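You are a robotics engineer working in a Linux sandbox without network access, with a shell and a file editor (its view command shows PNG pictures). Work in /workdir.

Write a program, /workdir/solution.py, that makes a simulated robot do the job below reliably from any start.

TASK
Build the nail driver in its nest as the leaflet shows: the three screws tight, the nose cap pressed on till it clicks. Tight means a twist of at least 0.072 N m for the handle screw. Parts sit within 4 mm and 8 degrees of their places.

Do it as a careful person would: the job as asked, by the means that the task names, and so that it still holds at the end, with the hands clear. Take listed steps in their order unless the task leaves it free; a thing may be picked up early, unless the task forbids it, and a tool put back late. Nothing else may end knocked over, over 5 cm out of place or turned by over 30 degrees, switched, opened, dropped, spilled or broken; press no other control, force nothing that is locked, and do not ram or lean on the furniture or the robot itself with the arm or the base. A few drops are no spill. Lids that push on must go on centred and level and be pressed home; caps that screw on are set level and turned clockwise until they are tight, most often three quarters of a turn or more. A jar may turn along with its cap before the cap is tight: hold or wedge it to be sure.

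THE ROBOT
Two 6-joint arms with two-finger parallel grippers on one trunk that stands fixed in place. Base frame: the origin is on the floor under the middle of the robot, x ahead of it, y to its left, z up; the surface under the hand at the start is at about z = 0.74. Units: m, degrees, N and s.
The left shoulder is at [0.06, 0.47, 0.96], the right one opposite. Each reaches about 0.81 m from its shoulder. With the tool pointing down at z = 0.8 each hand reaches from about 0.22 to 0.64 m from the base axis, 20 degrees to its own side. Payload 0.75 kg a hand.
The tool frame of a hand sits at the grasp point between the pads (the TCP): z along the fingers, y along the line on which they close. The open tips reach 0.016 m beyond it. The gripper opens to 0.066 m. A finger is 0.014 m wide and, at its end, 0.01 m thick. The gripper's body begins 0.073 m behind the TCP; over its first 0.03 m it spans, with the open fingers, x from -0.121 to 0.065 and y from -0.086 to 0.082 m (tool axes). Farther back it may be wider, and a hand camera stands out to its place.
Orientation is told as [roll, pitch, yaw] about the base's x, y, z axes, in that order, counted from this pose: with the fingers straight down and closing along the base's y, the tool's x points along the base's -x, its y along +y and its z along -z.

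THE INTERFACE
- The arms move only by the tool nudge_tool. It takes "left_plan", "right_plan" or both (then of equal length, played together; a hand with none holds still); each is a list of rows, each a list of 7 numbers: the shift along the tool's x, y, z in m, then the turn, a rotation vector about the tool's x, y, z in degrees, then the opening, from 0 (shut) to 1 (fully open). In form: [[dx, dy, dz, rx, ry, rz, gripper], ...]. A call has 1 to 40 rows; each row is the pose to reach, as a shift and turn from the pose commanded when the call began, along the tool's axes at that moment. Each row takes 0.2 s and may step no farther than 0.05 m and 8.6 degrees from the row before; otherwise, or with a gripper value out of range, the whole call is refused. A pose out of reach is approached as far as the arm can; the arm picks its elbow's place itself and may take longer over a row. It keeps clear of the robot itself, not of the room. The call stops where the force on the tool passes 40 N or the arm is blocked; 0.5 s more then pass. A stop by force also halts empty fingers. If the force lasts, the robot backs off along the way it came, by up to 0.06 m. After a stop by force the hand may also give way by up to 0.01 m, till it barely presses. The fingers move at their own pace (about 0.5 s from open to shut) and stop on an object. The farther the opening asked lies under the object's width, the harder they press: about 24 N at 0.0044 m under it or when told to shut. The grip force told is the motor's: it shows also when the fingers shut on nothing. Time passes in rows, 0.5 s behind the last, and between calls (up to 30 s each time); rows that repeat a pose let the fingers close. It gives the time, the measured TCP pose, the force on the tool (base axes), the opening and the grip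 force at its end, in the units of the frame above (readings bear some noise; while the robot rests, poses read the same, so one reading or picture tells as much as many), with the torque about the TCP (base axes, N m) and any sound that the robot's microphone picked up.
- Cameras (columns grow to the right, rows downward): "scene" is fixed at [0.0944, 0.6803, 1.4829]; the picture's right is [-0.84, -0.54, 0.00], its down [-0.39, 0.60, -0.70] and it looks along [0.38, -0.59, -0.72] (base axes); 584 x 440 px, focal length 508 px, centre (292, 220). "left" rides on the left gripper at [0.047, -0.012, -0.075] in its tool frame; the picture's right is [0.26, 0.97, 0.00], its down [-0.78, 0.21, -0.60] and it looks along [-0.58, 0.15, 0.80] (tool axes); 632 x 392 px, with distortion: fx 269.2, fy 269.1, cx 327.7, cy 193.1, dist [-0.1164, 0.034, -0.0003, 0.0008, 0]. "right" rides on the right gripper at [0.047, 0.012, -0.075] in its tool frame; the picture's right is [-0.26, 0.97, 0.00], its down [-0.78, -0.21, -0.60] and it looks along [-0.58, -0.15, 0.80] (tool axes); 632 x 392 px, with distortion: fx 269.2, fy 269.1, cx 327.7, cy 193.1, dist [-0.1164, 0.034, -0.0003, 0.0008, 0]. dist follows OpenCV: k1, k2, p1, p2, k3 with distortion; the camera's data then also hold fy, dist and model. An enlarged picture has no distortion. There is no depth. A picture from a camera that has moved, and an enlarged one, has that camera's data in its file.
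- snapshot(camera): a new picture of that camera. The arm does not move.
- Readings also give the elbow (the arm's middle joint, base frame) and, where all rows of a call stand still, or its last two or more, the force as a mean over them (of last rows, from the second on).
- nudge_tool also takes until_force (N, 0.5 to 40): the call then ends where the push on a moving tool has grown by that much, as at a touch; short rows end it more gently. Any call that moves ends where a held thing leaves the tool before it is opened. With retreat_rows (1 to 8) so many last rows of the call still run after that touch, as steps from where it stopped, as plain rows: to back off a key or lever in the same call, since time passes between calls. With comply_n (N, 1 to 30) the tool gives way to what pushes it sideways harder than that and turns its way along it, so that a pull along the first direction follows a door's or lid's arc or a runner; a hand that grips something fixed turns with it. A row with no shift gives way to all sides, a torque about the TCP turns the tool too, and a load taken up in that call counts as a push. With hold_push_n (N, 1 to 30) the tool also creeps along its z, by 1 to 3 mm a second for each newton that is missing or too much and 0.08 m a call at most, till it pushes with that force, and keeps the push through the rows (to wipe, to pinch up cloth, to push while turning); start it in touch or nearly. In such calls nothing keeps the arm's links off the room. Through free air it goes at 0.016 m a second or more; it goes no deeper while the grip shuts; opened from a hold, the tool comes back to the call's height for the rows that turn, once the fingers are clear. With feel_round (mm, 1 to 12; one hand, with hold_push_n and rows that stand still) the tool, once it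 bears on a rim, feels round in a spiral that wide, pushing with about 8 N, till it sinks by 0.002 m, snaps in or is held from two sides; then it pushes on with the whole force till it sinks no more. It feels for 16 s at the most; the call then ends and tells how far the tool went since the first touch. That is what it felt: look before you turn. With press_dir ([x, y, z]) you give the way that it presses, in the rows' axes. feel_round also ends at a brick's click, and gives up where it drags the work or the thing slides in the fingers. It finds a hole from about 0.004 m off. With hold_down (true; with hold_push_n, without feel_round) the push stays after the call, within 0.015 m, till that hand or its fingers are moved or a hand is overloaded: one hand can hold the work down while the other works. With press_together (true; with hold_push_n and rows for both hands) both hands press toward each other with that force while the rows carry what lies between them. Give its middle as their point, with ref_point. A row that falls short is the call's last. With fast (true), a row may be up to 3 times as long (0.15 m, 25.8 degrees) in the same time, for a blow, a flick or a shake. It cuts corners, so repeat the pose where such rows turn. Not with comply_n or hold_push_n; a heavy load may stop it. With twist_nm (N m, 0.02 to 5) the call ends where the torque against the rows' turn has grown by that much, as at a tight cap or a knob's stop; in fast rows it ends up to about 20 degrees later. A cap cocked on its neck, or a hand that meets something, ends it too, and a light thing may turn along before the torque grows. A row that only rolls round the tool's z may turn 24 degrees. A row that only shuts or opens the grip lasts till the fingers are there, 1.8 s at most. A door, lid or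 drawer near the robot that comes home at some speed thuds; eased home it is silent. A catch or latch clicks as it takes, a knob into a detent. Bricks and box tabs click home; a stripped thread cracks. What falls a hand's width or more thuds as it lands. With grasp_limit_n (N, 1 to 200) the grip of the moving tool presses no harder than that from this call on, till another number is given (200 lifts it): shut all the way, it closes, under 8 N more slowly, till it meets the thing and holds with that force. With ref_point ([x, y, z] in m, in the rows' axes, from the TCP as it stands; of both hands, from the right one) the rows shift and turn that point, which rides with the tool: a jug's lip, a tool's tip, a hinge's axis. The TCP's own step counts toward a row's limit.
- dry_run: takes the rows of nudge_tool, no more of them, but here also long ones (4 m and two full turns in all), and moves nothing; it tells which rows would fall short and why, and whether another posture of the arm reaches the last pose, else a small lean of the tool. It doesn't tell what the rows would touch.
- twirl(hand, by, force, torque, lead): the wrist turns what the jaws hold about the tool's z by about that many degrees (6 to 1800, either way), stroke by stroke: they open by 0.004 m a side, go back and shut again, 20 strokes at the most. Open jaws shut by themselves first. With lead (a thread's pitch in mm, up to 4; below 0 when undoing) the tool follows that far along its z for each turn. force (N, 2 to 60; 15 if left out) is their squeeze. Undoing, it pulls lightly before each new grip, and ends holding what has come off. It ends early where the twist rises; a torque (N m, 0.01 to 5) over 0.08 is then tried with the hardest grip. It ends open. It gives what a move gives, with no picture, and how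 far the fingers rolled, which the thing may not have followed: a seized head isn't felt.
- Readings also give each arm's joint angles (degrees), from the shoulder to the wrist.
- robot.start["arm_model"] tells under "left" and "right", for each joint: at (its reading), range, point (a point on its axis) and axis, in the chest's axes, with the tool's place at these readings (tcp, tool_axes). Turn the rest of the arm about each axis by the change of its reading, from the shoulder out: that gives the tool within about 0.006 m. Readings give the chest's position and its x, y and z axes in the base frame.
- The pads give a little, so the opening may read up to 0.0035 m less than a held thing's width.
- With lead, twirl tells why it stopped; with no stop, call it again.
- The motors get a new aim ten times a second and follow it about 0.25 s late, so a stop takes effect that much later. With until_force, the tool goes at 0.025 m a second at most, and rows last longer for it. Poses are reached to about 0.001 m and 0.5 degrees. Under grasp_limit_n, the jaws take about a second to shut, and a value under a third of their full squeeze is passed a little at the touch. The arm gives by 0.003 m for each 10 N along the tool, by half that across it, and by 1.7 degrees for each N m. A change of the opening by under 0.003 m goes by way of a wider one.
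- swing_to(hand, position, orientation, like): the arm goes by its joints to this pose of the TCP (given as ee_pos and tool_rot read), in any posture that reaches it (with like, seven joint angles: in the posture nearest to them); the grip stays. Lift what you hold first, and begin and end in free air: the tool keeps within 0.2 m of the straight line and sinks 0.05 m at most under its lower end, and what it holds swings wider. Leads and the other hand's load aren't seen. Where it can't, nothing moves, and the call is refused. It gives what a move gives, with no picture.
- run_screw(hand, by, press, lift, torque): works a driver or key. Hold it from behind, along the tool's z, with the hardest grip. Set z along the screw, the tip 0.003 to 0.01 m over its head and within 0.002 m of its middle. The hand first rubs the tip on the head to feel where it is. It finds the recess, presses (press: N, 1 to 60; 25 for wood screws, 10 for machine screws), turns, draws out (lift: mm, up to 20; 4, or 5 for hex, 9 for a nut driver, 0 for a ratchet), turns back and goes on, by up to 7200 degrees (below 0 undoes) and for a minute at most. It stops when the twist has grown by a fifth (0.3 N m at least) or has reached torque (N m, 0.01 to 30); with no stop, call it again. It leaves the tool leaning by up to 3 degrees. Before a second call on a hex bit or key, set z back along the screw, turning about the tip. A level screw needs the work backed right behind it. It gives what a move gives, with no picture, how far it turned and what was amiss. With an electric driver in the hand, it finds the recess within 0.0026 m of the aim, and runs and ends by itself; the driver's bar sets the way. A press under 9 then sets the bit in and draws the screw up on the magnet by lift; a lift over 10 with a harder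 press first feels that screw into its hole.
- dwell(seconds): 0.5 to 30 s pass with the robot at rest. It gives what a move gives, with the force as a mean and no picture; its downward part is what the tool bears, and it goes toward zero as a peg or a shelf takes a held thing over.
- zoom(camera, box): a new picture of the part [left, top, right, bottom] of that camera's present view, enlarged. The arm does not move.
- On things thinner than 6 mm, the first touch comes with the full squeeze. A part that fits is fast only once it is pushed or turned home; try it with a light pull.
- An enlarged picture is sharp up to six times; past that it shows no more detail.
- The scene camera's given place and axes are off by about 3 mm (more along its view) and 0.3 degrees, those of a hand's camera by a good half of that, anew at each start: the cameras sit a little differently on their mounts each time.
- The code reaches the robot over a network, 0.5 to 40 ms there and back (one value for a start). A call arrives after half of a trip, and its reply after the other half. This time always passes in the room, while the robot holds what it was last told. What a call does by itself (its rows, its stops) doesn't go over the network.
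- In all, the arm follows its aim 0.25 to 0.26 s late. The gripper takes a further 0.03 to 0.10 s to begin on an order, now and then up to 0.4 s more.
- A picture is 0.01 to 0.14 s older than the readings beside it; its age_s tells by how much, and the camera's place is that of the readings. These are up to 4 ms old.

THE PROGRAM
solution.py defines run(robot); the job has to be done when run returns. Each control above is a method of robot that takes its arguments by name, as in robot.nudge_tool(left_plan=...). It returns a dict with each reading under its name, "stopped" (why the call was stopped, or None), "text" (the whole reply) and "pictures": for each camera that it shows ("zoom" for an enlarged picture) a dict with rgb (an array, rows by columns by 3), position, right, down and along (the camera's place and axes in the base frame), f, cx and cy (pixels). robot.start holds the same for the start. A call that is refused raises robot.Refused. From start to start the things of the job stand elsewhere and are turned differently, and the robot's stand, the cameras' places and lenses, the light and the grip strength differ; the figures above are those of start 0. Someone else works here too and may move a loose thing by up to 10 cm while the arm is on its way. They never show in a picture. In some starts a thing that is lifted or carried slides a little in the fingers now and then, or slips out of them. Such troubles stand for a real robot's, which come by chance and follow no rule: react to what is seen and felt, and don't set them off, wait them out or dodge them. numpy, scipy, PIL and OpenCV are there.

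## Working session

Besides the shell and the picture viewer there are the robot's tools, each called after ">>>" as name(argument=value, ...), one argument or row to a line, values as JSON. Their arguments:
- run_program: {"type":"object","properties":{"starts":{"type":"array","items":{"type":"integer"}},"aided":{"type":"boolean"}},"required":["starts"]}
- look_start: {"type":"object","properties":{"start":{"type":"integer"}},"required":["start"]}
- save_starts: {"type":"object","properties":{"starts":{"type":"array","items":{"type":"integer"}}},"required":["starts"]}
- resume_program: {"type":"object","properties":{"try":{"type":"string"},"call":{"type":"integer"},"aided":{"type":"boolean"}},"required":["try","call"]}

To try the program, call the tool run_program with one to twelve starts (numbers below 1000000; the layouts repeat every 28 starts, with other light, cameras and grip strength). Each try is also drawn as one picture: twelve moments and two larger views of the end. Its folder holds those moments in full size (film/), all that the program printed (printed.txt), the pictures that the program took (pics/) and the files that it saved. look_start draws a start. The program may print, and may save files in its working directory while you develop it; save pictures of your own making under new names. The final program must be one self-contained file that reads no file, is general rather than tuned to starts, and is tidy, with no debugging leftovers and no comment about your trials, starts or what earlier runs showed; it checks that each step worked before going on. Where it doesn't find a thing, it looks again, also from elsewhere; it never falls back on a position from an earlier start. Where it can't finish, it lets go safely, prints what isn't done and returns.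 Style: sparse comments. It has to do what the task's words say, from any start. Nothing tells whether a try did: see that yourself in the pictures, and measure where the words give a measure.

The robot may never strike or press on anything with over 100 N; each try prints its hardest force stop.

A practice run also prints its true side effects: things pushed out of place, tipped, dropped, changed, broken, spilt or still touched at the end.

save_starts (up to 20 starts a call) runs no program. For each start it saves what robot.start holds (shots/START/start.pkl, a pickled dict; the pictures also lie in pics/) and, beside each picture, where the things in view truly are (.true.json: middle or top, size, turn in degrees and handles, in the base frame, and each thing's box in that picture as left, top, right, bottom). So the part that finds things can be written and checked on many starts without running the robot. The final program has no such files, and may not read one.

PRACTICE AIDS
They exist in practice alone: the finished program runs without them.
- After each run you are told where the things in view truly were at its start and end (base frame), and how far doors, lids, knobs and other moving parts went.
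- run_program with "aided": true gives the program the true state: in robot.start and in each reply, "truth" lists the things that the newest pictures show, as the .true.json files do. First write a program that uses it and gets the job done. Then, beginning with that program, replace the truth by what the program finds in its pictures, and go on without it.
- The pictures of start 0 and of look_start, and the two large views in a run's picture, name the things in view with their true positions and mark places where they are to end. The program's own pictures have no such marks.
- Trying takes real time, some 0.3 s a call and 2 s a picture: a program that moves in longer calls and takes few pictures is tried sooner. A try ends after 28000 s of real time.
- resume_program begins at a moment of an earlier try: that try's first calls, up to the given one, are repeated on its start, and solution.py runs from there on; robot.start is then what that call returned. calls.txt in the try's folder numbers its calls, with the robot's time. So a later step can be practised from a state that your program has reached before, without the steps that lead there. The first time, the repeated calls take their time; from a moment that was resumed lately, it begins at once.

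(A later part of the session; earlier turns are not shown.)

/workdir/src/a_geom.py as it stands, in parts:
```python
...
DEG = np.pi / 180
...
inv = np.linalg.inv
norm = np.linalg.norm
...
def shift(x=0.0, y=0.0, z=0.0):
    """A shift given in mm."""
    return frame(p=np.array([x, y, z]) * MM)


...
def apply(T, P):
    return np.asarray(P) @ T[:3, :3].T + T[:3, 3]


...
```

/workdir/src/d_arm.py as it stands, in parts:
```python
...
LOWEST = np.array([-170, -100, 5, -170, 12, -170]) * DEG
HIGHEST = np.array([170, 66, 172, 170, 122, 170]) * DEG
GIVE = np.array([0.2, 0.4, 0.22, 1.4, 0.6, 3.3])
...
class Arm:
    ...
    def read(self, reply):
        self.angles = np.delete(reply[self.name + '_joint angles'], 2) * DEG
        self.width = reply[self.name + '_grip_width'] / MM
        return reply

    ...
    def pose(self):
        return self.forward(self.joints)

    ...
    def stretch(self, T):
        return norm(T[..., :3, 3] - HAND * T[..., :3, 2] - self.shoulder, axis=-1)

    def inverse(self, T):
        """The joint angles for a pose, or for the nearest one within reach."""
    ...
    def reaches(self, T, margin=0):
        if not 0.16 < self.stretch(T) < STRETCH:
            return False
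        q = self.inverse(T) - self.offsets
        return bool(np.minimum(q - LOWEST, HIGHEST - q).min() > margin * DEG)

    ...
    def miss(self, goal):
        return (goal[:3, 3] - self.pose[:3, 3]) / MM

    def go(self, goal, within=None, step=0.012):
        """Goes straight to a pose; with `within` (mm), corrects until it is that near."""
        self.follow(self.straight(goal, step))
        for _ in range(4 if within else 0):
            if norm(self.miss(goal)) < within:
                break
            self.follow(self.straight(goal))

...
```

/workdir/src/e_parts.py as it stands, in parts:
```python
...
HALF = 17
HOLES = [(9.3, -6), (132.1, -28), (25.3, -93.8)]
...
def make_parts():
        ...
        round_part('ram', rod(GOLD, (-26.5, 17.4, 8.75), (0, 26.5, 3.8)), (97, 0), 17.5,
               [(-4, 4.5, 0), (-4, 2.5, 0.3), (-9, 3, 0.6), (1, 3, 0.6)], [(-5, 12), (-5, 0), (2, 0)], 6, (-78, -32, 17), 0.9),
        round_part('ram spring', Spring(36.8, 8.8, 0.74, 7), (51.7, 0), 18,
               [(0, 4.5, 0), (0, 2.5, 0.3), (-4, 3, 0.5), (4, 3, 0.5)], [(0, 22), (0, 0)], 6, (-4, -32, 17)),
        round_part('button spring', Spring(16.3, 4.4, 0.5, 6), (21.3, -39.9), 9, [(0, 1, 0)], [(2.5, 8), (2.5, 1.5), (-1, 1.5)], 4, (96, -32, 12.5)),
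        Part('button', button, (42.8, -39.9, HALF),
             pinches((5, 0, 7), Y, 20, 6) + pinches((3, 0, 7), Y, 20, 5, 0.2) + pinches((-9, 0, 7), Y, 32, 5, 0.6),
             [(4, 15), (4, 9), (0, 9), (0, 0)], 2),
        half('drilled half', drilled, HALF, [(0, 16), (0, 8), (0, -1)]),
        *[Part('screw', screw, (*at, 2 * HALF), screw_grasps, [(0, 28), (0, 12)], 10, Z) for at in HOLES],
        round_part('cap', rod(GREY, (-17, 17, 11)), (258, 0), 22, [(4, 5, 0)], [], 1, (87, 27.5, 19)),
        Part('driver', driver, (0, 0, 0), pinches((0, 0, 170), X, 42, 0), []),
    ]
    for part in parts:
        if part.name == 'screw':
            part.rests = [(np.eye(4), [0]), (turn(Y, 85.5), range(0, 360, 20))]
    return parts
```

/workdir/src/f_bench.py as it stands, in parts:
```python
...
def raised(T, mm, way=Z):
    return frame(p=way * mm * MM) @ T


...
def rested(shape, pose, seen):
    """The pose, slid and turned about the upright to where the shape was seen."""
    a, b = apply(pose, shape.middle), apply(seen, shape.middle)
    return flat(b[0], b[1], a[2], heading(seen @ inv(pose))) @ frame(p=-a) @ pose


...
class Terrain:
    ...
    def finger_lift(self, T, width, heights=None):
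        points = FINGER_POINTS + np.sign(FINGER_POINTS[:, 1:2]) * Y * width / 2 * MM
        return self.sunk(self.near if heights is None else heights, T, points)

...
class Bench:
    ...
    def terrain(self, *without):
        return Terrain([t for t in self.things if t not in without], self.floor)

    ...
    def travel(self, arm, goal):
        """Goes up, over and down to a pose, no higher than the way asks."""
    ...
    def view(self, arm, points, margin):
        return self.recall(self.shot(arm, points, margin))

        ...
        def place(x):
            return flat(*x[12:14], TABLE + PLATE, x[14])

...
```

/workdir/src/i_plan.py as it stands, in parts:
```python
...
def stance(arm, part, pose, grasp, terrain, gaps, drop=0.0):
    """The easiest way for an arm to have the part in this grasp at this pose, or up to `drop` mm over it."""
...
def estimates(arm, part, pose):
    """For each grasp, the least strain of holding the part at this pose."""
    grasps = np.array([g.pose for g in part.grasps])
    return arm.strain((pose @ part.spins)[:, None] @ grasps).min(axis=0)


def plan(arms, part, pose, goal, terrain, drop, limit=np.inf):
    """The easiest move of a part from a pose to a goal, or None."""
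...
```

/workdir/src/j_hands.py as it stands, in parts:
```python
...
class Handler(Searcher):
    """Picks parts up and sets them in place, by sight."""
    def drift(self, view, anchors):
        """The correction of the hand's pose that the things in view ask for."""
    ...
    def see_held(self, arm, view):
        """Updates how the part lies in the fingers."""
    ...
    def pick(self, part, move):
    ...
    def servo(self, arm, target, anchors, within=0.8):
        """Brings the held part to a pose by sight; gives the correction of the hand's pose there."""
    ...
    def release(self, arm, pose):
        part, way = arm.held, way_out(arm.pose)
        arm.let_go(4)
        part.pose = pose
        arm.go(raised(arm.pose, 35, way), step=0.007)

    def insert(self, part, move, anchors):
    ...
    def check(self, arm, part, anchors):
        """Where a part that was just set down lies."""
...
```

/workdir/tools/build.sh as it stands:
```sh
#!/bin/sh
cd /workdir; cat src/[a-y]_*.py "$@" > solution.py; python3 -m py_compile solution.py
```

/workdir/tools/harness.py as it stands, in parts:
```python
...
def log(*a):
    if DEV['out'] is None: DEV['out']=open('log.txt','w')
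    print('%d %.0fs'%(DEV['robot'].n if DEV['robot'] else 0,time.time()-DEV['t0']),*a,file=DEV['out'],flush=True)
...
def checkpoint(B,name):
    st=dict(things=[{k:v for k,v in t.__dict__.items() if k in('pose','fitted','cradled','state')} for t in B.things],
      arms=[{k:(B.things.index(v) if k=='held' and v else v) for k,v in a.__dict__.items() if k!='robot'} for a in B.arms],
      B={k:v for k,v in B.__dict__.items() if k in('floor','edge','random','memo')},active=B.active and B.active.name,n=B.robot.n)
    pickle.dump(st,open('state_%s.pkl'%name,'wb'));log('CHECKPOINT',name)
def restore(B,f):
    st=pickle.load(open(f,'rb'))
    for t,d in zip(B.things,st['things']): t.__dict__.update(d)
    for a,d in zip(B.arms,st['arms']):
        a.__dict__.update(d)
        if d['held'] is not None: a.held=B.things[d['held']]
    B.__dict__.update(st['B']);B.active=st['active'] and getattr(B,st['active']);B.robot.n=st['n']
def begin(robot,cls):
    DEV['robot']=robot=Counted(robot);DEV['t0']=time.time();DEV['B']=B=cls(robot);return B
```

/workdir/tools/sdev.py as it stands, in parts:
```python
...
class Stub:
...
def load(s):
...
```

```bash
cd /workdir && cat src/g_survey.py tools/dev.py tools/sdev.py tools/mont.py; ls runs/015_start3 | head -80; ls runs; ls shots/0 shots/0/pics
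```

```text
# ---------------------------------------------------------------- finding things

CELL = 0.002
GRID = np.moveaxis(np.mgrid[0.16:0.86:CELL, -0.58:0.52:CELL], 0, -1)
ROUND = range(0, 360, 12)


def placed(shape, xy, z, attitude=np.eye(4)):
    """The pose that stands a shape, in this attitude, on level z with its middle over xy."""
    low = apply(attitude, shape.corners)[:, 2].min()
    return frame(p=np.r_[xy - apply(attitude, shape.middle)[:2], z - low]) @ attitude


def joined(*members):
    """One shape from (shape, pose) pairs."""
    return Shape([Solid(apply(T, s.corners) / MM, s.look or DARK * isinstance(shape, Spring) or None)
                  for shape, T in members for s in shape.solids])


class Survey:
    """Pictures taken from high up, laid over one another."""

    def __init__(self, bench, shots):
        self.bench = bench
        self.views = [bench.recall(shot) for shot in shots]
        self.masks = [view.clear() for view in self.views]

    def mosaic(self, z, images):
        """The mean of one image for each view, as they lie on the level z."""
        total, count = 0, 0.5
        for view, mask, image in zip(self.views, self.masks, images):
            back = inv(view.pose)
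            plane = np.c_[back[:3, 1] * CELL, back[:3, 0] * CELL, apply(back, [*GRID[0, 0], z])]
            H = np.vstack([view.f * plane[:2] + np.outer(view.centre, plane[2]), plane[2]])
            laid = cv2.warpPerspective(cv2.blur(np.dstack([image * mask, mask]), (2, 2)), H, GRID.shape[1::-1],
                                       flags=cv2.WARP_INVERSE_MAP + cv2.INTER_LINEAR)
            laid *= (GRID @ back[2, :2] + back[2, 2] * z + back[2, 3] > 0)[..., None]
            total, count = total + laid[..., 0], count + laid[..., 1]
        return total / count

    def tinted(self, look, enough):
        """For each view, how much more than the table it shows a colour."""
        images = []
        for view, mask in zip(self.views, self.masks):
            tint = np.log(view.soft) @ np.float32(look)
            uv = np.int32(view.project(level(GRID[60:-70:4, ::4].reshape(-1, 2), TABLE)))
            u, v = uv[((uv >= 0) & (uv < view.size)).all(axis=1)].T
            table = (mask * (1 - self.plate(view)))[v, u] > 0
            tint -= np.median(tint[v, u][table]) if table.sum() > 10 else np.inf
            images.append(np.float32(np.clip(tint / enough, -0.3, 1)))
        return images

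    def plate(self, view):
        nest = self.bench.nest.pose
        return view.covered([] if nest is None else [(NEST.solids[0], inv(view.pose) @ nest)])

    def specks(self):
        """For each view, where something small is greyer than the wood round it, or unlike the nest's plate."""
        images, band = [], np.ones((11, 11))
        for view, grey in zip(self.views, self.tinted(GREY, 0.35)):
            wide = 2 * int(0.011 * view.f / (view.pose[2, 3] - TABLE)) + 1
            odd = np.log(view.soft / (cv2.medianBlur(view.rgb, wide) + np.float32(10)))
            on_wood = np.minimum(odd @ np.float32(GREY) / 0.35, grey) * (1 - cv2.dilate(self.plate(view), band))
            images.append(np.clip(on_wood + 2 * norm(odd, axis=2) * cv2.erode(self.plate(view), band) - 0.15, 0, 1))
        return images

    def spots(self, images, heights, size, count):
        """The places where a patch about `size` mm wide, at these heights over the table, stands out most."""
        mosaic, sigma = np.mean([self.mosaic(TABLE + h * MM, images) for h in heights], axis=0), size * MM / CELL / 3
        n = 2 * int(size) + 9
        mosaic -= np.maximum(*[cv2.morphologyEx(mosaic, cv2.MORPH_OPEN, np.ones(line)) for line in ((1, n), (n, 1))])
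        merit = cv2.GaussianBlur(mosaic, (0, 0), sigma) - 0.9 * cv2.GaussianBlur(mosaic, (0, 0), 2.5 * sigma)
        peaks = (merit > 0.01) & (merit == cv2.dilate(merit, np.ones((2 * int(sigma) + 5,) * 2))) & self.bench.on_table(GRID)
        order = np.argsort(-merit[peaks])[:count]
        self.merits = merit[peaks][order]
        return GRID[peaks][order]

    def best_views(self, shape, pose, count):
        """The views that show most of the shape, the nearer ones first."""
        seen = np.array([v.sees(shape, pose) for v in self.views])
        far = np.array([norm(v.pose[:3, 3] - apply(pose, shape.middle)) for v in self.views])
        return [k for k in np.argsort(far - seen)[:count] if seen[k] > 0.3]

    def examine(self, shape, poses, reach, doubt=(1, 0.2)):
        """Tries the poses in the views that show them best; gives how well the shape shows, and where."""
        views, best = [self.views[k] for k in self.best_views(shape, poses[0], 4)], (0, None)
        for lead in views[:2]:
            pixels = reach * MM * lead.f / norm(lead.pose[:3, 3] - apply(poses[0], shape.middle))
            pose, start = lead.search(shape, poses, pixels)
            seen = lead.fit(shape, pose, loose(shape, pose, reach, 8), max(5, pixels / 8), start)[0]
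            pose, shares, places = rested(shape, pose, seen), [], []
            for view in views:
                cov = loose(shape, pose, 2, 2) + unsure(view, pose, *doubt)
                seen, _, share = view.track(shape, [pose], cov, 4 * doubt[0])
                shares.append(share * min(1, 2 * view.sees(shape, pose)))
                places.append(untwist(inv(pose) @ seen))
            score = sum(sorted(shares)[-3:]) / max(2.5, len(shares[:3]))
            if score > best[0]:
                best = score, rested(shape, pose, pose @ twist(np.average(places, 0, np.array(shares) ** 4 + 1e-9)))
            if score > 0.8:
                break
        return best

    def best(self, shape, groups, reach, enough=0.6, **options):
        """The pose at which the shape shows best among these groups of poses; None if it shows at none."""
        found = enough, None
        for poses in groups:
            found = max(found, self.examine(shape, poses, reach, **options), key=lambda f: f[0])
            if found[0] > 0.8:
                break
        self.score = found[0]
        return found[1]

    def table_edge(self):
        floor = np.median(self.mosaic(TABLE, self.tinted(GREY, 0.4)), axis=1) > 0.4
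        return GRID[np.argmin(floor), 0, 0]

    def find_nest(self):
        spots = self.spots(self.tinted(GREY, 0.5), [6], 170, 5)
        poses = (placed(NEST, xy, TABLE + 0.005, turn(Z, -90)) for xy in spots)
        pose = self.best(NEST, (turned(NEST, T, range(-12, 13, 6)) for T in poses), 80, 0.7, doubt=(10, 3))
        return None if pose is None else flat(*pose[:2, 3], TABLE + PLATE, heading(pose))

    def find_leaflet(self):
        white = (self.mosaic(TABLE, self.tinted(GREY, 0.5)) > 0.5) & (GRID[..., 0] > self.bench.nest.middle[0] + 0.1)
        _, labels, stats, _ = cv2.connectedComponentsWithStats(cv2.morphologyEx(np.uint8(white), cv2.MORPH_OPEN, np.ones((3, 3))))
        groups = []
        for label in 1 + np.argsort(-stats[1:, cv2.CC_STAT_AREA])[:2]:
            points = GRID[labels == label]
            y = np.mean(np.percentile(points[:, 1], (3, 97)))
            x = points[abs(points[:, 1] - y) < 0.03, 0].min(initial=1)
            groups.append([flat(x, y, TABLE, a * DEG) for a in range(-24, 25, 3)])
        return self.best(LEAFLET, groups, 90, 0.5)

    def find_driver(self):
        """The electric screwdriver, as it stands in its block."""
        shape = joined((self.bench.part('driver').shape, np.eye(4)), (RACK, np.eye(4)))
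        spots = self.spots(self.tinted(GREEN, 0.6), [130, 170, 210], 42, 3)
        return self.best(shape, ([flat(*xy, TABLE + 0.006, a * DEG) for a in range(0, 360, 8)] for xy in spots), 25, 0.5)

    def find_board(self):
        """The board, by the parts that still lie in their cradles."""
        parts = [p for p in self.bench.parts if p.cradle is not None and p.cradled]
        shape = joined((Shape(BOARD.solids[:1]), np.eye(4)), *[(p.shape, p.cradle) for p in parts])
        anchor = max(parts, key=lambda p: p.name == 'ram')
        spots = self.spots(self.tinted(anchor.look, 0.6), [17], 20, 8)
        back = frame(p=-anchor.cradle[:3, 3] * (1, 1, 0))
        return self.best(shape, ([flat(*xy, TABLE, a * DEG) @ back for a in range(0, 360, 8)] for xy in spots), 20, 0.45)

    def find_stand(self):
        spots = self.spots(self.tinted((.8, .4, -.6), 0.4), [21], 60, 6)
        return self.best(STAND, (turned(STAND, placed(STAND, xy, TABLE), range(0, 360, 8)) for xy in spots), 60, 0.6)

    def candidates(self, part, count):
        """Where a loose part may be, in any way that it can rest: groups of poses, the likeliest first."""
        terrain, groups = self.bench.terrain(part), []
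        images = self.specks() if part.look is ANY else self.tinted(part.look, 0.6)
        for attitude, angles in part.rests:
            *sides, height = np.ptp(apply(attitude, part.shape.corners), axis=0) / MM
            heights = [0.45 * height, 0.7 * height, height] if height > 25 else [0.7 * height]
            for xy, merit in zip(self.spots(images, heights, 0.8 * np.sqrt(np.prod(sides)), count), self.merits):
                ground = terrain.at(terrain.exact, xy)
                ground = ground if ground < TABLE + 0.009 else TABLE
                groups.append((merit, turned(part.shape, placed(part.shape, xy, ground, attitude), angles)))
        groups.sort(key=lambda g: -g[0])
        self.merits = [g[0] for g in groups]
        return [poses for _, poses in groups]

    def find_part(self, part):
        return self.best(part.shape, self.candidates(part, 5), 8 + 0.25 * np.ptp(part.shape.corners) / MM, 0.6)
import sys,time,pickle,glob; sys.path.insert(0,'/workdir/tools'); sys.path.insert(0,'/workdir/src')
from viz import save,grid,ortho
from scipy.spatial import cKDTree
for f in sorted(glob.glob('/workdir/src/[a-y]_*.py')): exec(compile(open(f).read(),f,'exec'))
np.set_printoptions(precision=2,suppress=True,linewidth=200)
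U6=np.r_[[MM]*3,[DEG]*3]
def draw(v,shape,pose,col=(0,255,0),im=None,gain=None,gap=3):
    if im is None:
        gain=gain or min(2.5,130/np.median(v.rgb[...,0]))
        im=np.clip(v.rgb*float(gain),0,255).astype(np.uint8)
    _,uv,n,_=v.edges(shape,inv(v.pose)@pose,gap)
    for p in uv: im[int(round(p[1])),int(round(p[0]))]=col
    return im
def campose(p): return frame(Rotation.from_matrix(np.array([p['right'],p['down'],p['along']]).T).as_matrix(),p['position'])
def bundle(make,par,items,rounds=6,sig=2.0,wide=(4,2),fixed=()):
    """items: [view,pose,prior pose,cov,*args]; refines dict par of make(par,*args)"""
    keys=[k for k in par if k not in fixed];par=dict(par);p0=np.array([par[k] for k in keys],float)
    for w in np.geomspace(*wide,rounds):
        A=np.eye(len(keys))/sig**2;b=(p0-[par[k] for k in keys])/sig**2;gs=[];cache={}
        for it in items:
            v,T,prior,cov=it[:4];a=tuple(it[4:])
            if a not in cache: cache[a]=[make(par,*a)]+[make({**par,k:par[k]+.05},*a) for k in keys]
            S=cache[a][0]
            T,_,g=v.fit(S,prior,cov,w,T);it[1]=T;gs.append(g);C=inv(v.pose)@T
            P,uv,n,looks=v.edges(S,C)
            if len(P)<8: continue
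            off=np.arange(-w-1,w+1.01,.25);s=v.strength(uv,n,looks,off)
            k=np.argmax(np.sqrt(np.maximum(s,0))*np.exp(-(off/w/1.5)**2)*(s>=np.roll(s,1,1))*(s>np.roll(s,-1,1)),1);miss=off[k]
            wt=np.clip((s[np.arange(len(k)),k]-.02)/.08,0,1)/(1+(miss/(.5*w))**2)**2/2
            seen=apply(C,P);sl=np.c_[n,-np.sum(n*seen[:,:2],1)/seen[:,2]]*v.f/seen[:,2:]@C[:3,:3];J=np.c_[sl,np.cross(P,sl)]
            def dist(S2):
                _,u2,n2,_=v.edges(S2,C,1.5);d,i=cKDTree(np.c_[u2,8*n2]).query(np.c_[uv,8*n]);return np.where(d<3,np.sum((u2[i]-uv)*n2[i],1),np.nan)
            d0=dist(S);K=np.nan_to_num(np.array([(dist(S2)-d0)/.05 for S2 in cache[a][1:]]).T)
            K=np.clip(K,-2*v.f*MM/seen[:,2:],2*v.f*MM/seen[:,2:])
            W=inv(cov);Ip=W+J.T@(wt[:,None]*J);JK=J.T@(wt[:,None]*K);rp=J.T@(wt*miss)-W@untwist(inv(prior)@T)
            A+=K.T@(wt[:,None]*K)-JK.T@np.linalg.solve(Ip,JK);b+=K.T@(wt*miss)-JK.T@np.linalg.solve(Ip,rp)
        d=np.clip(np.linalg.solve(A,b),-1,1)
        for k,x in zip(keys,d): par[k]+=x
        print('good %.3f step %.2f'%(np.mean(gs),abs(d).max()))
    print(' '.join('%s=%.2f(%.2f)'%(k,par[k],s) for k,s in zip(keys,np.sqrt(np.diag(inv(A))))))
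    return par
import json
def truth(s):
    out={}
    for f in glob.glob(f'/workdir/shots/{s}/pics/*.true.json'):
        for t in json.load(open(f))['things']:
            L=out.setdefault(t['name'],[])
            if not any(np.allclose(t['centre'],u['centre']) for u in L): L.append(t)
    return out
def mkview(l,w=66):
    v=View(dict(rgb=l[4],f=l[5],cx=l[6][0]+.5,cy=l[6][1]+.5),l[7],[(fingers(w),l[8])]);return v
def aspic(v): return dict(rgb=v.rgb,f=v.f,cx=v.centre[0]+.5,cy=v.centre[1]+.5,position=v.pose[:3,3],right=v.pose[:3,0],down=v.pose[:3,1],along=v.pose[:3,2])
def sideview(v,c,ax,xr,yr,s,g=5,gain=1.6):
    ey=unit(np.cross(ax,c-v.pose[:3,3]));return ortho(aspic(v),c,ax,ey,xr,yr,s=s,grid=g,gain=gain)
exec(open('/workdir/tools/dev.py').read())
class Stub:
    def __init__(s): s.start=pickle.load(open('/workdir/shots/0/start.pkl','rb'))
LOGS={int(f.split('start')[1].split('/')[0]):f for f in sorted(glob.glob('/workdir/runs/01[34]_start*/log.pkl'))}
def load(s):
    log=pickle.load(open(LOGS[s],'rb'));B=Bench(Stub());T={}
    for l in log:
        a=getattr(B,l['arm']);a.mount=l['mount'];p=l['pic']
        if p['rgb'].ndim<3: p['rgb']=cv2.imdecode(p['rgb'],1)
        B.shots.append(Shot(a,l['angles'],l['width'],p))
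        for t in l['truth']:
            L=T.setdefault(t['name'],[])
            if not any(np.allclose(t['centre'],u['centre'],atol=.003) for u in L): L.append(t)
    return B,T
def truenest(T):
    st=T['striker stand'][0]['centre'] if 'striker stand' in T else T['rusty striker'][0]['centre']
    return flat(st[0]+.02,st[1]-.515,.746,-np.pi/2)
def calibrated(s):
    B,T=load(s);f='/tmp/cal%d.pkl'%s
    import os
    if not os.path.exists(f):
        Survey(B).find_nest();pickle.dump((B.left.offsets,B.right.offsets,B.nest.pose),open(f,'wb'))
    B.left.offsets,B.right.offsets,B.nest.pose=pickle.load(open(f,'rb'));return B,T
def picture(S,z):
    return np.dstack([S.mosaic(z,[v.soft[...,c]-10 for v in S.views]) for c in range(3)])[::-1,::-1]
def truepose(t,name):
    c=np.array(t['centre']);y=t.get('yaw',0)*DEG
    if 'half' in name: return flat(c[0],c[1],TABLE,y)@shift(-75,42.5)
    return flat(*c,y)
import sys
from PIL import Image, ImageDraw
def mont(files,out,cols=3,scale=1.0):
    ims=[Image.open(f).convert('RGB') for f in files]
    ims=[i.resize((int(i.width*scale),int(i.height*scale)),Image.LANCZOS) if scale!=1 else i for i in ims]
    W=max(i.width for i in ims);H=max(i.height for i in ims)
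    rows=(len(ims)+cols-1)//cols
    o=Image.new('RGB',(W*min(cols,len(ims)),H*rows))
    for k,i in enumerate(ims):
        ImageDraw.Draw(i).text((3,3),files[k].split('/')[-1],fill=(255,255,0))
        o.paste(i,((k%cols)*W,(k//cols)*H))
    o.save(out)
if __name__=='__main__':
    mont(sys.argv[4:],sys.argv[1],int(sys.argv[2]),float(sys.argv[3]))
calls.txt
film
film.png
log.txt
pics
printed.txt
solution.py
state_buffer.pkl
state_button_spring.pkl
state_looked.pkl
state_pegged_half.pkl
state_ram.pkl
state_ram_spring.pkl
state_tube.pkl
v0097.pkl
v0097.png
v0107.pkl
v0107.png
v0113.pkl
v0113.png
v0119.pkl
v0119.png
v0129.pkl
v0129.png
v0132.pkl
v0132.png
v0141.pkl
v0141.png
v0150.pkl
v0150.png
v0152.pkl
v0152.png
v0165.pkl
v0165.png
v0167.pkl
v0167.png
v0178.pkl
v0178.png
v0180.pkl
v0180.png
v0190.pkl
v0190.png
v0196.pkl
v0196.png
v0202.pkl
v0202.png
v0212.pkl
v0212.png
v0214.pkl
v0214.png
v0221.pkl
v0221.png
v0227.pkl
v0227.png
v0236.pkl
v0236.png
v0239.pkl
v0239.png
v0252.pkl
v0252.png
v0258.pkl
v0258.png
v0266.pkl
v0266.png
003_start1
004_start0
005_start15
005_start20
005_start5
006_start0
007_start0
008_start0
008_start6
009_start0
010_start0
011_start0
012_start0
013_start28
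014_start29
014_start30
014_start31
014_start32
014_start35
014_start36
014_start39
014_start43
014_start44
014_start49
014_start52
014_start55
015_start3
shots/0:
pics
start.pkl

shots/0/pics:
000_left.json
000_left.png
000_left.true.json
000_right.json
000_right.png
000_right.true.json
000_scene.json
000_scene.png
000_scene.true.json
```

```bash
cd /workdir/runs/015_start3 && python3 ../../tools/mont.py /tmp/m.png 3 0.8 v0212.png v0214.png v0221.png v0227.png v0236.png v0239.png v0252.png v0258.png v0266.png
```

```text
(no output)
```

View /tmp/m.png

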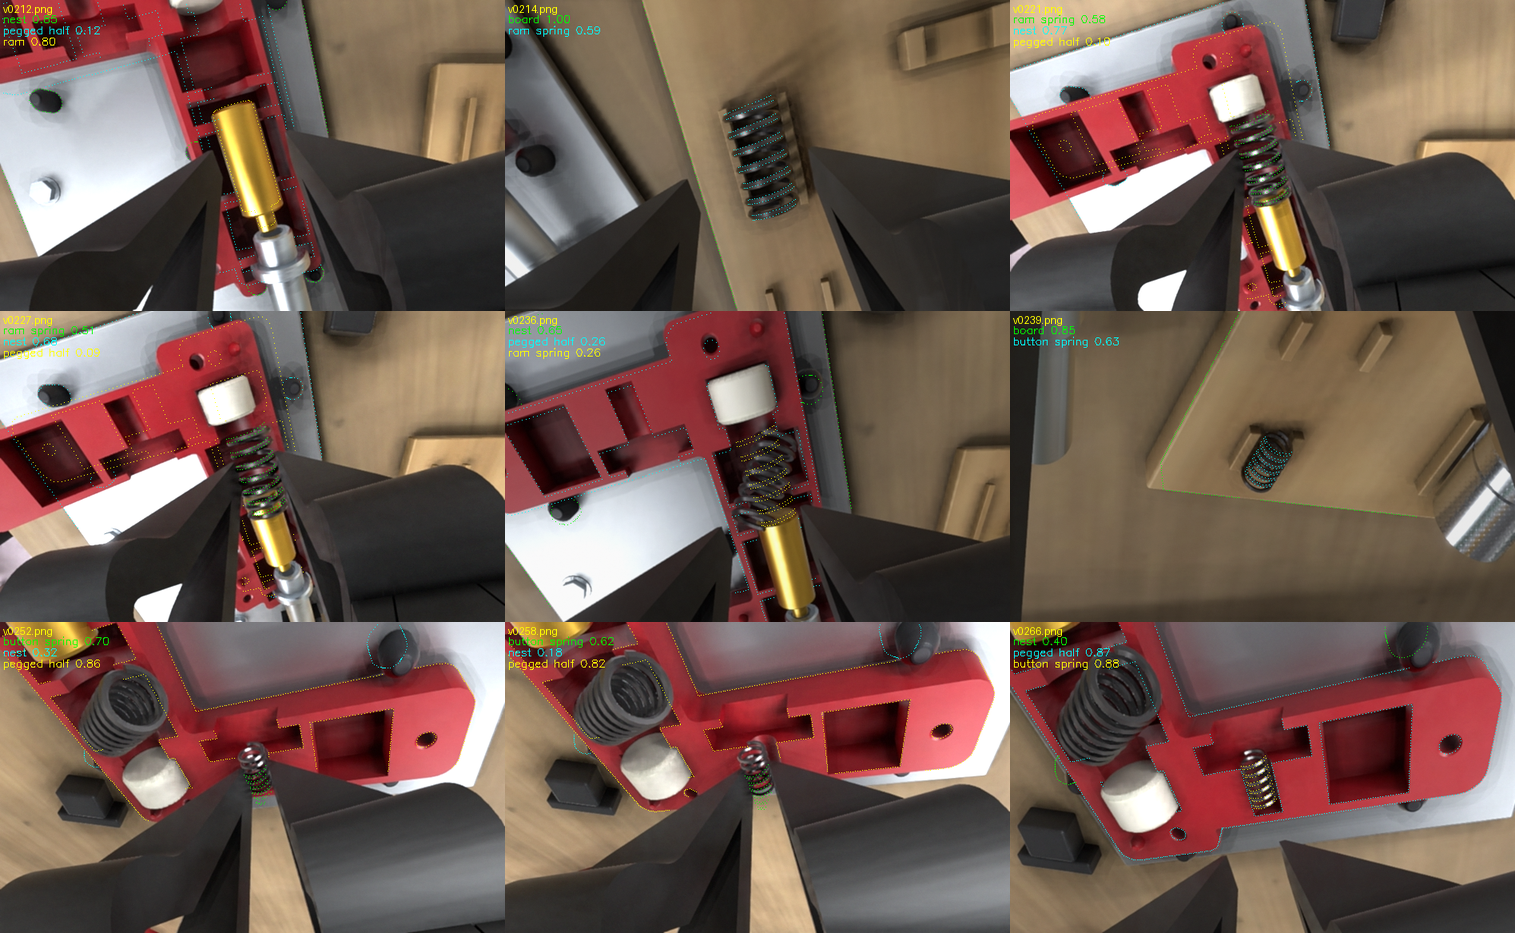

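```bash
cd /workdir/runs/015_start3 && python3 ../../tools/mont.py /tmp/m.png 3 0.95 v0129.png v0141.png v0150.png v0165.png v0178.png v0190.png v0202.png v0212.png v0221.png
```

```text
(no output)
```

View /tmp/m.png

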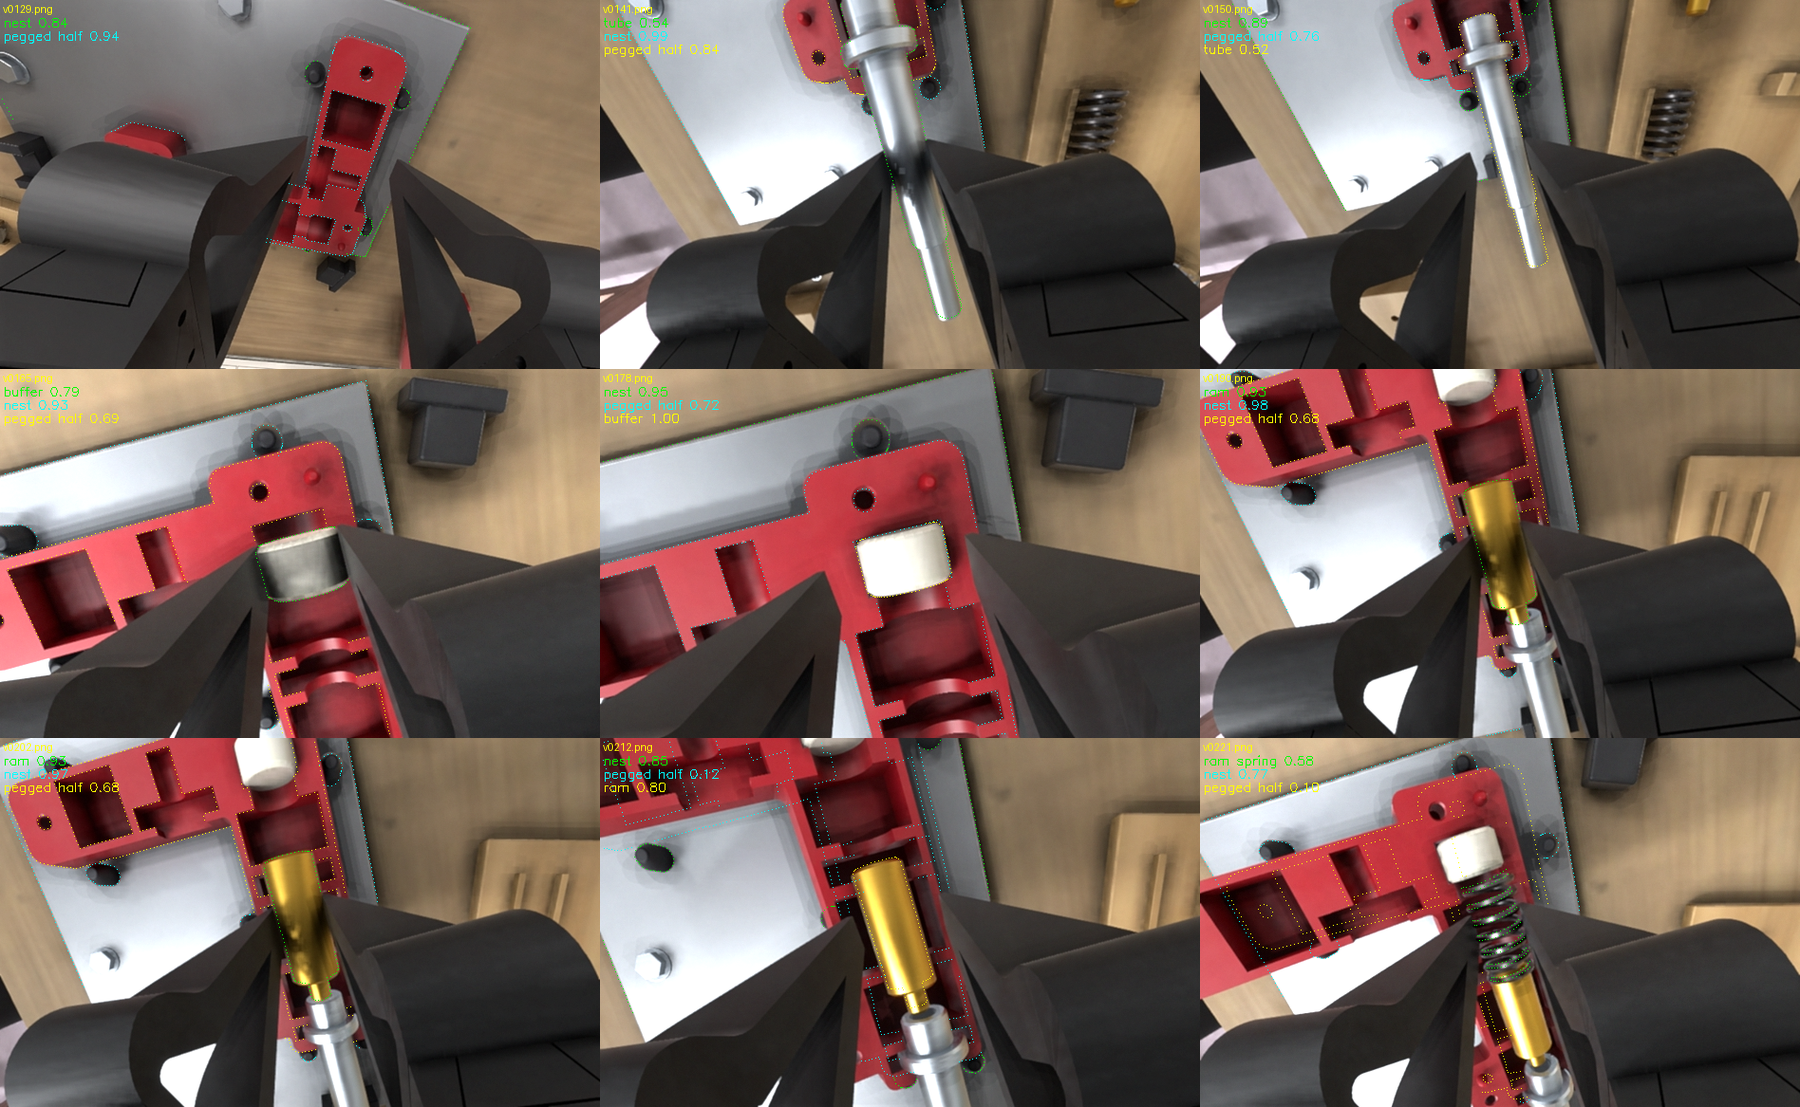

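```bash
cd /workdir/runs/015_start3 && sed -n 203,214p calls.txt | cut -c1-260; ls film pics | head -30; cat printed.txt | head
```

```text
203 405.9 s nudge_tool
204 407.4 s nudge_tool
205 408.9 s nudge_tool
206 410.5 s nudge_tool
207 412.0 s nudge_tool
208 413.9 s nudge_tool
209 415.6 s nudge_tool
210 417.4 s nudge_tool
211 419.7 s nudge_tool
212 419.7 s zoom
213 422.4 s nudge_tool
214 422.4 s zoom
film:
00_0s.png
01_19s.png
02_54s.png
03_76s.png
04_114s.png
05_144s.png
06_195s.png
07_235s.png
08_296s.png
09_350s.png
10_435s.png
11_509s.png

pics:
000_left.json
000_left.png
000_right.json
000_right.png
000_scene.json
000_scene.png
002_zoom.json
002_zoom.png
004_zoom.json
004_zoom.png
008_zoom.json
008_zoom.png
011_zoom.json
011_zoom.png
014_zoom.json
```

```bash
cd /workdir; ls start0/pics; ls /tmp/*.png | head -50; ls runs/012_start0 | head; ls runs/004_start0/pics | head -30
```

```text
000_left.json
000_left.png
000_right.json
000_right.png
000_scene.json
000_scene.png
/tmp/1.png
/tmp/2.png
/tmp/m.png
/tmp/m2.png
/tmp/sc0.png
/tmp/sc1.png
calls.txt
film
film.png
log.pkl
pics
printed.txt
solution.py
000_left.json
000_left.png
000_right.json
000_right.png
000_scene.json
000_scene.png
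010_zoom.json
010_zoom.png
014_zoom.json
014_zoom.png
017_zoom.json
017_zoom.png
```

```bash
cd /workdir; cat > /tmp/t1.py <<'E'
exec(open('/workdir/tools/sdev.py').read())
exec(open('/workdir/tools/harness.py').read())
B=Handler(Stub());restore(B,'runs/015_start3/state_button_spring.pkl')
part=B.part('button');ter=B.terrain(part);goal=B.nest.pose@part.home
for arm in B.arms:
    a=estimates(arm,part,part.pose);b=estimates(arm,part,goal)
    for k in np.argsort(a+b)[:8]:
        g=part.grasps[k];p=stance(arm,part,part.pose,g,ter,(6,3));q=stance(arm,part,goal,g,ter,(2,),2)
        print(arm.name,k,round(a[k],2),round(b[k],2),p and round(p.cost,2),q and round(q.cost,2),ter.finger_lift(part.pose@g.pose,26),ter.finger_lift(goal@g.pose,24),arm.reaches(part.pose@g.pose,4),arm.reaches(goal@g.pose,4))
E
python3 /tmp/t1.py
```

```text
left 108 1.51 0.44 None 0.44 -9.013680805732948 -2.013669361641157 False True
left 81 1.59 0.44 None 0.44 -8.989739395700246 -1.9897279516084554 False True
left 109 1.57 0.69 None 0.69 -9.016904730469676 -2.0168932863778855 False True
left 80 1.62 0.69 None 0.69 -8.987321452147755 -1.9873100080559647 False True
left 71 1.71 0.69 None 0.69 -9.016904730469676 -4.58058910287662 False True
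left 33 1.73 0.69 None 0.69 -8.016904730469676 -6.1442849193754645 False True
left 42 1.77 0.69 None 0.69 -8.987321452147755 -5.796074263935247 False True
left 4 1.8 0.69 None 0.69 -7.987321452147755 -7.912335927836467 False True
right 16 2.29 1.36 None 1.36 -5.1561830891897475 -6.492504367093366 False True
right 54 2.37 1.36 None 1.36 -6.9405951127904375 -5.9297692945987635 False True
right 21 2.49 1.36 None 1.36 -7.982792706909381 -6.7128098619645415 False True
right 17 2.19 1.78 None 1.78 -2.648979065499324 -7.131161278555398 False True
right 55 2.25 1.78 None 1.78 -3.648979065499325 -7.279612240924549 False True
right 20 2.32 1.78 None 1.78 -6.326444382185326 -7.402153148386215 False True
right 58 2.39 1.78 None 1.78 -8.449903851544537 -6.650849088176591 False True
right 93 2.69 1.78 None 1.78 -7.076433071688593 -2.0257000602956765 False True
```

```bash
cd /workdir; cat >> /tmp/t1.py <<'E'
for arm in B.arms:
  for k in (108,81,16,17,93):
    T=part.pose@part.grasps[k].pose;print(arm.name,k,arm.stretch(T),(arm.inverse(T)-arm.offsets)/DEG)
print(B.robot.start['arm_model']['left'])
E
python3 /tmp/t1.py | tail -11 | cut -c1-900
```

```text
right 93 2.69 1.78 None 1.78 -7.076433071688593 -2.0257000602956765 False True
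left 108 0.5913626943707803 [33.9  67.66 36.37 20.97 72.05 99.24]
left 81 0.5927598347763819 [ 34.41  68.08  35.13  20.85  72.65 -79.97]
left 16 0.6784453441730927 [ 51.58  75.05  25.82 -28.67  98.71 -57.34]
left 17 0.6872782647059339 [ 52.64  75.97  25.82 -32.49 101.2  -56.72]
left 93 0.6795975686194412 [ 51.66  75.92  25.82 -32.84 100.7  -57.57]
right 108 0.7834560240833941 [ 52.12  72.01  25.82  -9.02 101.24 -17.26]
right 81 0.7783148610929128 [ 51.98  71.86  25.82  -9.07 101.37 162.59]
right 16 0.5884538546636441 [ 45.09  68.35  38.77  19.96  43.3  143.59]
right 17 0.5758310730781543 [ 44.42  65.26  47.45  29.09  34.95 134.37]
right 93 0.5881814734438124 [ 45.05  69.26  38.98  25.63  38.54 138.94]Traceback (most recent call last):
  File "/tmp/t1.py", line 13, in <module>
    print(B.robot.start['arm_model']['left'])
          ~~~~~~~~~~~~~^^^^^^^^^^^^^
KeyError: 'arm_model'
```

```bash
cd /workdir; python3 -c "
import pickle
s=pickle.load(open('shots/0/start.pkl','rb'));print(list(s.keys()))
"; grep -rn "range" runs/003_start1/printed.txt runs/004_start0/printed.txt | cut -c1-1500 | head -3; cat src/kin0.py | head -30
```

```text
['stopped', 'text', 'time', 'left_ee_pos', 'left_tool_rot', 'left_ft_force', 'left_moment', 'left_grip_width', 'left_finger_force', 'left_joint angles', 'left_elbow', 'right_ee_pos', 'right_tool_rot', 'right_ft_force', 'right_moment', 'right_grip_width', 'right_finger_force', 'right_joint angles', 'right_elbow', 'chest position', 'chest axes', 'pictures']
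runs/003_start1/printed.txt:2:{'stopped': None, 'time': 0.0, 'left_ee_pos': [0.3463, 0.0749, 0.9776], 'left_tool_rot': [0.7, 0.4, -0.1], 'left_ft_force': [-0.6, 0.6, -0.1], 'left_moment': [0.03, 0.03, 0.02], 'left_grip_width': 0.0662, 'left_finger_force': 0.1, 'left_joint angles': [54.1, 27.5, 0.0, 66.6, 0.0, 86.7, 54.0], 'left_elbow': [0.1734, 0.3154, 1.2003], 'right_ee_pos': [0.3652, -0.2053, 1.0532], 'right_tool_rot': [-0.4, 0.4, 0.0], 'right_ft_force': [0.1, -0.5, 0.4], 'right_moment': [-0.05, 0.02, 0.01], 'right_grip_width': 0.0658, 'right_finger_force': 0.2, 'right_joint angles': [41.0, 9.0, 0.0, 79.9, -0.1, 91.7, 40.9], 'right_elbow': [0.1415, -0.3994, 1.2423], 'chest position': [-0.001, 0.0003, 0.96], 'chest axes': [[1.0, -0.0002, 0.0], [0.0002, 1.0, 0.0], [0.0, 0.0, 1.0]], 'truth': [{'name': 'pegged handle half', 'centre': [0.424, 0.288, 0.751], 'size': [0.15, 0.125, 0.022], 'yaw': -173.0, 'tilt': 0, 'foot_top_z': [0.74, 0.762]}, {'name': 'collared nail tube', 'centre': [0.596, -0.196, 0.762], 'size': [0.026, 0.026, 0.135], 'yaw': 0.0, 'tilt': 90, 'foot_top_z': [0.746, 0.778]}, {'name': 'brass ram', 'centre': [0.537, -0.155, 0.757], 'size': [0.018, 0.018, 0.053], 'yaw': -1.0, 'tilt': 90, 'foot_top_z': [0.747, 0.767]}, {'name': 'ram spring', 'centre': [0.537, -0.229, 0.757], 'size': [0.018, 0.018, 0.036], 'yaw': -1.0, 'tilt': 90, 'foot_top_z': [0.747, 0.766]}, {'name': 'nylon buffer', 'centre': [0.536, -0.284, 0.759], 'size': [0.022, 0.022, 0.014], 'yaw': -1.0, 'tilt'
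import numpy as np, cv2, pickle
def rot(v): return cv2.Rodrigues(np.asarray(v,float))[0]
def rx(a): return rot([a,0,0])
def ry(a): return rot([0,a,0])
def rz(a): return rot([0,0,a])
from scipy.spatial.transform import Rotation as Rot
def rotvec(R): return Rot.from_matrix(R).as_rotvec()
def frame(R=np.eye(3),p=(0,0,0)):
    T=np.eye(4);T[:3,:3]=R;T[:3,3]=p;return T
inv=np.linalg.inv
R0=np.diag([-1.,1,-1])
UP=np.hypot(.06,.3);BEND=np.arctan2(.06,.3)
def fk(h,q):
    s=1 if h=='right' else -1
    A=rz(s*q[0]);B=A@ry(q[1]+q[2]);R=B@rz(s*q[3])@ry(q[4])@rz(s*q[5])
    return frame(R,np.array([.06,-s*.47,.96])+A@ry(q[1])@[.06,0,.3]+.3*B[:,2]+.2*R[:,2])
def ik(h,T):
    s=1 if h=='right' else -1
    w=T[:3,3]-.2*T[:3,2]-[.06,-s*.47,.96];d=np.linalg.norm(w)
    if d>.604: return None
    e=np.arccos((d*d-UP*UP-.09)/(.6*UP));a=np.arctan2(w[1],w[0])
    q2=np.arccos(w[2]/d)-np.arctan2(.3*np.sin(e),UP+.3*np.cos(e))-BEND;q3=e+BEND
    M=(rz(a)@ry(q2+q3)).T@T[:3,:3]
    return np.array([s*a,q2,q3,s*np.arctan2(M[1,2],M[0,2]),np.arccos(M[2,2]),s*np.arctan2(M[2,1],-M[2,0])])
def joints(r,h): return np.radians(np.array(r[h+'_joint angles'])[[0,1,3,4,5,6]])
```

```bash
cd /workdir; grep -o "arm_model.\{0,1800\}" runs/003_start1/printed.txt | head -1; grep -o ".\{0,200\}'range'.\{0,1200\}" runs/*/printed.txt | head -1 | cut -c1-1800
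```

```text
arm_model': {'left': {'at': [54.11, 27.54, 0.0, 66.65, -0.04, 86.71, 53.96], 'range': [[-175.0, 175.0], [-104.0, 70.0], [0.0, 0.0], [2.0, 178.0], [-175.0, 175.0], [-105.0, 126.0], [-175.0, 175.0]], 'point': [[0.06, 0.47, -0.048], [0.06, 0.47, 0.0], [0.06, 0.47, 0.0], [0.1722, 0.3149, 0.2385], [0.2892, 0.1532, 0.2239], [0.3476, 0.0724, 0.2166], [0.3467, 0.0738, 0.1119]], 'axis': [[0.0, 0.0, -1.0], [0.8102, 0.5862, 0.0], [0.0, 0.0, 0.0], [0.8102, 0.5862, 0.0], [-0.5846, 0.808, 0.0729], [0.8102, 0.5861, 0.0007], [0.0085, -0.013, 0.9999]], 'slides': [False, False, False, False, False, False, False], 'tcp': [0.346, 0.075, 0.0169], 'tool_axes': [[-1.0, 0.0019, 0.0077], [0.002, 0.9999, 0.013], [-0.0077, 0.013, -0.9999]]}, 'right': {'at': [40.99, 9.0, 0.0, 79.88, -0.06, 91.72, 40.95], 'range': [[-175.0, 175.0], [-104.0, 70.0], [0.0, 0.0], [2.0, 178.0], [-175.0, 175.0], [-105.0, 126.0], [-175.0, 175.0]], 'point': [[0.06, -0.47, -0.0481], [0.06, -0.47, 0.0], [0.06, -0.47, 0.0], [0.1398, -0.4006, 0.287], [0.2908, -0.2695, 0.2909], [0.3663, -0.2039, 0.2929], [0.3655, -0.2047, 0.1881]], 'axis': [[0.0, 0.0, 1.0], [-0.6559, 0.7549, 0.0], [0.0, 0.0, 0.0], [-0.6559, 0.7549, 0.0], [0.7547, 0.6557, 0.0196], [-0.6558, 0.7549, -0.0011], [-0.0072, -0.0076, -0.9999]], 'slides': [False, False, False, False, False, False, False], 'tcp': [0.3649, -0.2054, 0.0931], 'tool_axes': [[-1.0, 0.0002, 0.0064], [0.0001, 1.0, -0.0076], [-0.0064, -0.0076, -1.0]]}}}
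runs/003_start1/printed.txt:'centre': [0.58, -0.449, 0.837], 'size': [0.031, 0.027, 0.183], 'yaw': -107.0, 'tilt': 1, 'foot_top_z': [0.746, 0.929]}], 'arm_model': {'left': {'at': [54.11, 27.54, 0.0, 66.65, -0.04, 86.71, 53.96], 'range': [[-175.0, 175.0], [-104.0, 70.0], [0.0, 0.0], [2.0, 178.0], [-175.0, 175.0], [-105.0, 126.0], [-175.0, 175.0]], 'point': [[0.06, 0.47, -0.048], [0.06, 0.47, 0.0], [0.06, 0.47, 0.0], [0.1722, 0.3149, 0.2385], [0.2892, 0.1532, 0.2239], [0.3476, 0.0724, 0.2166], [0.3467, 0.0738, 0.1119]], 'axis': [[0.0, 0.0, -1.0], [0.8102, 0.5862, 0.0], [0.0, 0.0, 0.0], [0.8102, 0.5862, 0.0], [-0.5846, 0.808, 0.0729], [0.8102, 0.5861, 0.0007], [0.0085, -0.013, 0.9999]], 'slides': [False, False, False, False, False, False, False], 'tcp': [0.346, 0.075, 0.0169], 'tool_axes': [[-1.0, 0.0019, 0.0077], [0.002, 0.9999, 0.013], [-0.0077, 0.013, -0.9999]]}, 'right': {'at': [40.99, 9.0, 0.0, 79.88, -0.06, 91.72, 40.95], 'range': [[-175.0, 175.0], [-104.0, 70.0], [0.0, 0.0], [2.0, 178.0], [-175.0, 175.0], [-105.0, 126.0], [-175.0, 175.0]], 'point': [[0.06, -0.47, -0.0481], [0.06, -0.47, 0.0], [0.06, -0.47, 0.0], [0.1398, -0.4006, 0.287], [0.2908, -0.2695, 0.2909], [0.3663, -0.2039, 0.2929], [0.3655, -0.2047, 0.1881]], 'axis': [[0.0, 0.0, 1.0], [-0.6559, 0.7549, 0.0], [0.0, 0.0, 0.0], [-0.6559, 0.7549, 0.0], [0.7547, 0.6557, 0.0196], [-0.6558, 0.7549, -0.0011], [-0.0072, -0.0076, -0.9999]], 'slides': [False, 
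```

```bash
cd /workdir
python3 - <<'E'
import re
p='/workdir/src/d_arm.py';s=open(p).read()
s=s.replace("HIGHEST = np.array([170, 66, 172, 170, 122, 170]) * DEG","HIGHEST = np.array([170, 69, 172, 170, 122, 170]) * DEG")
s=s.replace("return bool(np.minimum(q - LOWEST, HIGHEST - q).min() > margin * DEG)","return bool((np.minimum(q - LOWEST, HIGHEST - q) > margin * DEG * np.array([1, 0.2, 1, 1, 1, 1])).all())")
open(p,'w').write(s)
E
cat > /tmp/x2.py <<'E'
def tr(B,name): return [(t['centre'],t.get('tilt'),t.get('yaw')) for t in B.robot.truth if name in t['name']]
def run(robot):
    B=begin(robot,Handler)
    try:
        restore(B,'/workdir/runs/015_start3/state_pegged_half.pkl')
        half,top=B.parts[0],B.part('drilled half')
        move=plan(B.arms,top,top.pose,B.nest.pose@top.home,B.terrain(top),top.drop)
        log('PLAN',move and (move.arm.name,round(move.cost,2),move.pick.gap,round(move.place.lift,1)))
        B.pick(top,move);B.insert(top,move,[B.nest,half])
        seen=B.check(move.arm,top,[B.nest]);log(tr(B,'half'))
        top.pose=rested(top.shape,top.pose,seen)
        checkpoint(B,'top')
        screws=[p for p in B.parts if p.name=='screw']
        for part,hole in ((screws[1],HOLES[1]),(screws[2],HOLES[0]),(screws[0],HOLES[2])):
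            goal=top.pose@shift(*hole,HALF)
            move=plan(B.arms,part,part.pose,raised(goal,10),B.terrain(part),2)
            log('PLAN',move and (move.arm.name,round(move.cost,2),move.pick.gap,round(move.place.lift,1)))
            if not move: continue
            B.pick(part,move);arm=move.arm
            goal=goal@move.place.spin
            B.travel(arm,raised(goal,34)@inv(arm.hold))
            back=inv(B.servo(arm,raised(goal,30),[B.nest,top]))
            for k in range(8):
                arm.go(back@raised(goal,28)@inv(arm.hold),0.6)
                v=B.view(arm,apply(raised(goal,25),part.shape.corners),30);B.see_held(arm,v);back=inv(B.drift(v,[B.nest,top]))
                t=back@raised(goal,28)@inv(arm.hold);log('off',arm.miss(t))
                if norm(arm.miss(t)[:2])>0.7: arm.go(t,0.6)
                t=back@raised(goal,20)@inv(arm.hold)
                arm.go(t,None,0.004);log('probe',k,arm.miss(t))
                v=B.view(arm,apply(raised(goal,25),part.shape.corners),30);B.see_held(arm,v)
                if arm.miss(t)[2]>-2.7: break
            arm.go(back@raised(goal,11)@inv(arm.hold),None,0.004)
            B.release(arm,raised(goal,8));B.check(arm,part,[B.nest,top]);log(tr(B,'screw'))
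            checkpoint(B,'screw%d'%HOLES.index(hole))
    except Exception:
        log(traceback.format_exc())
E
tools/build.sh tools/harness.py /tmp/x2.py
```

```text
(no output)
```

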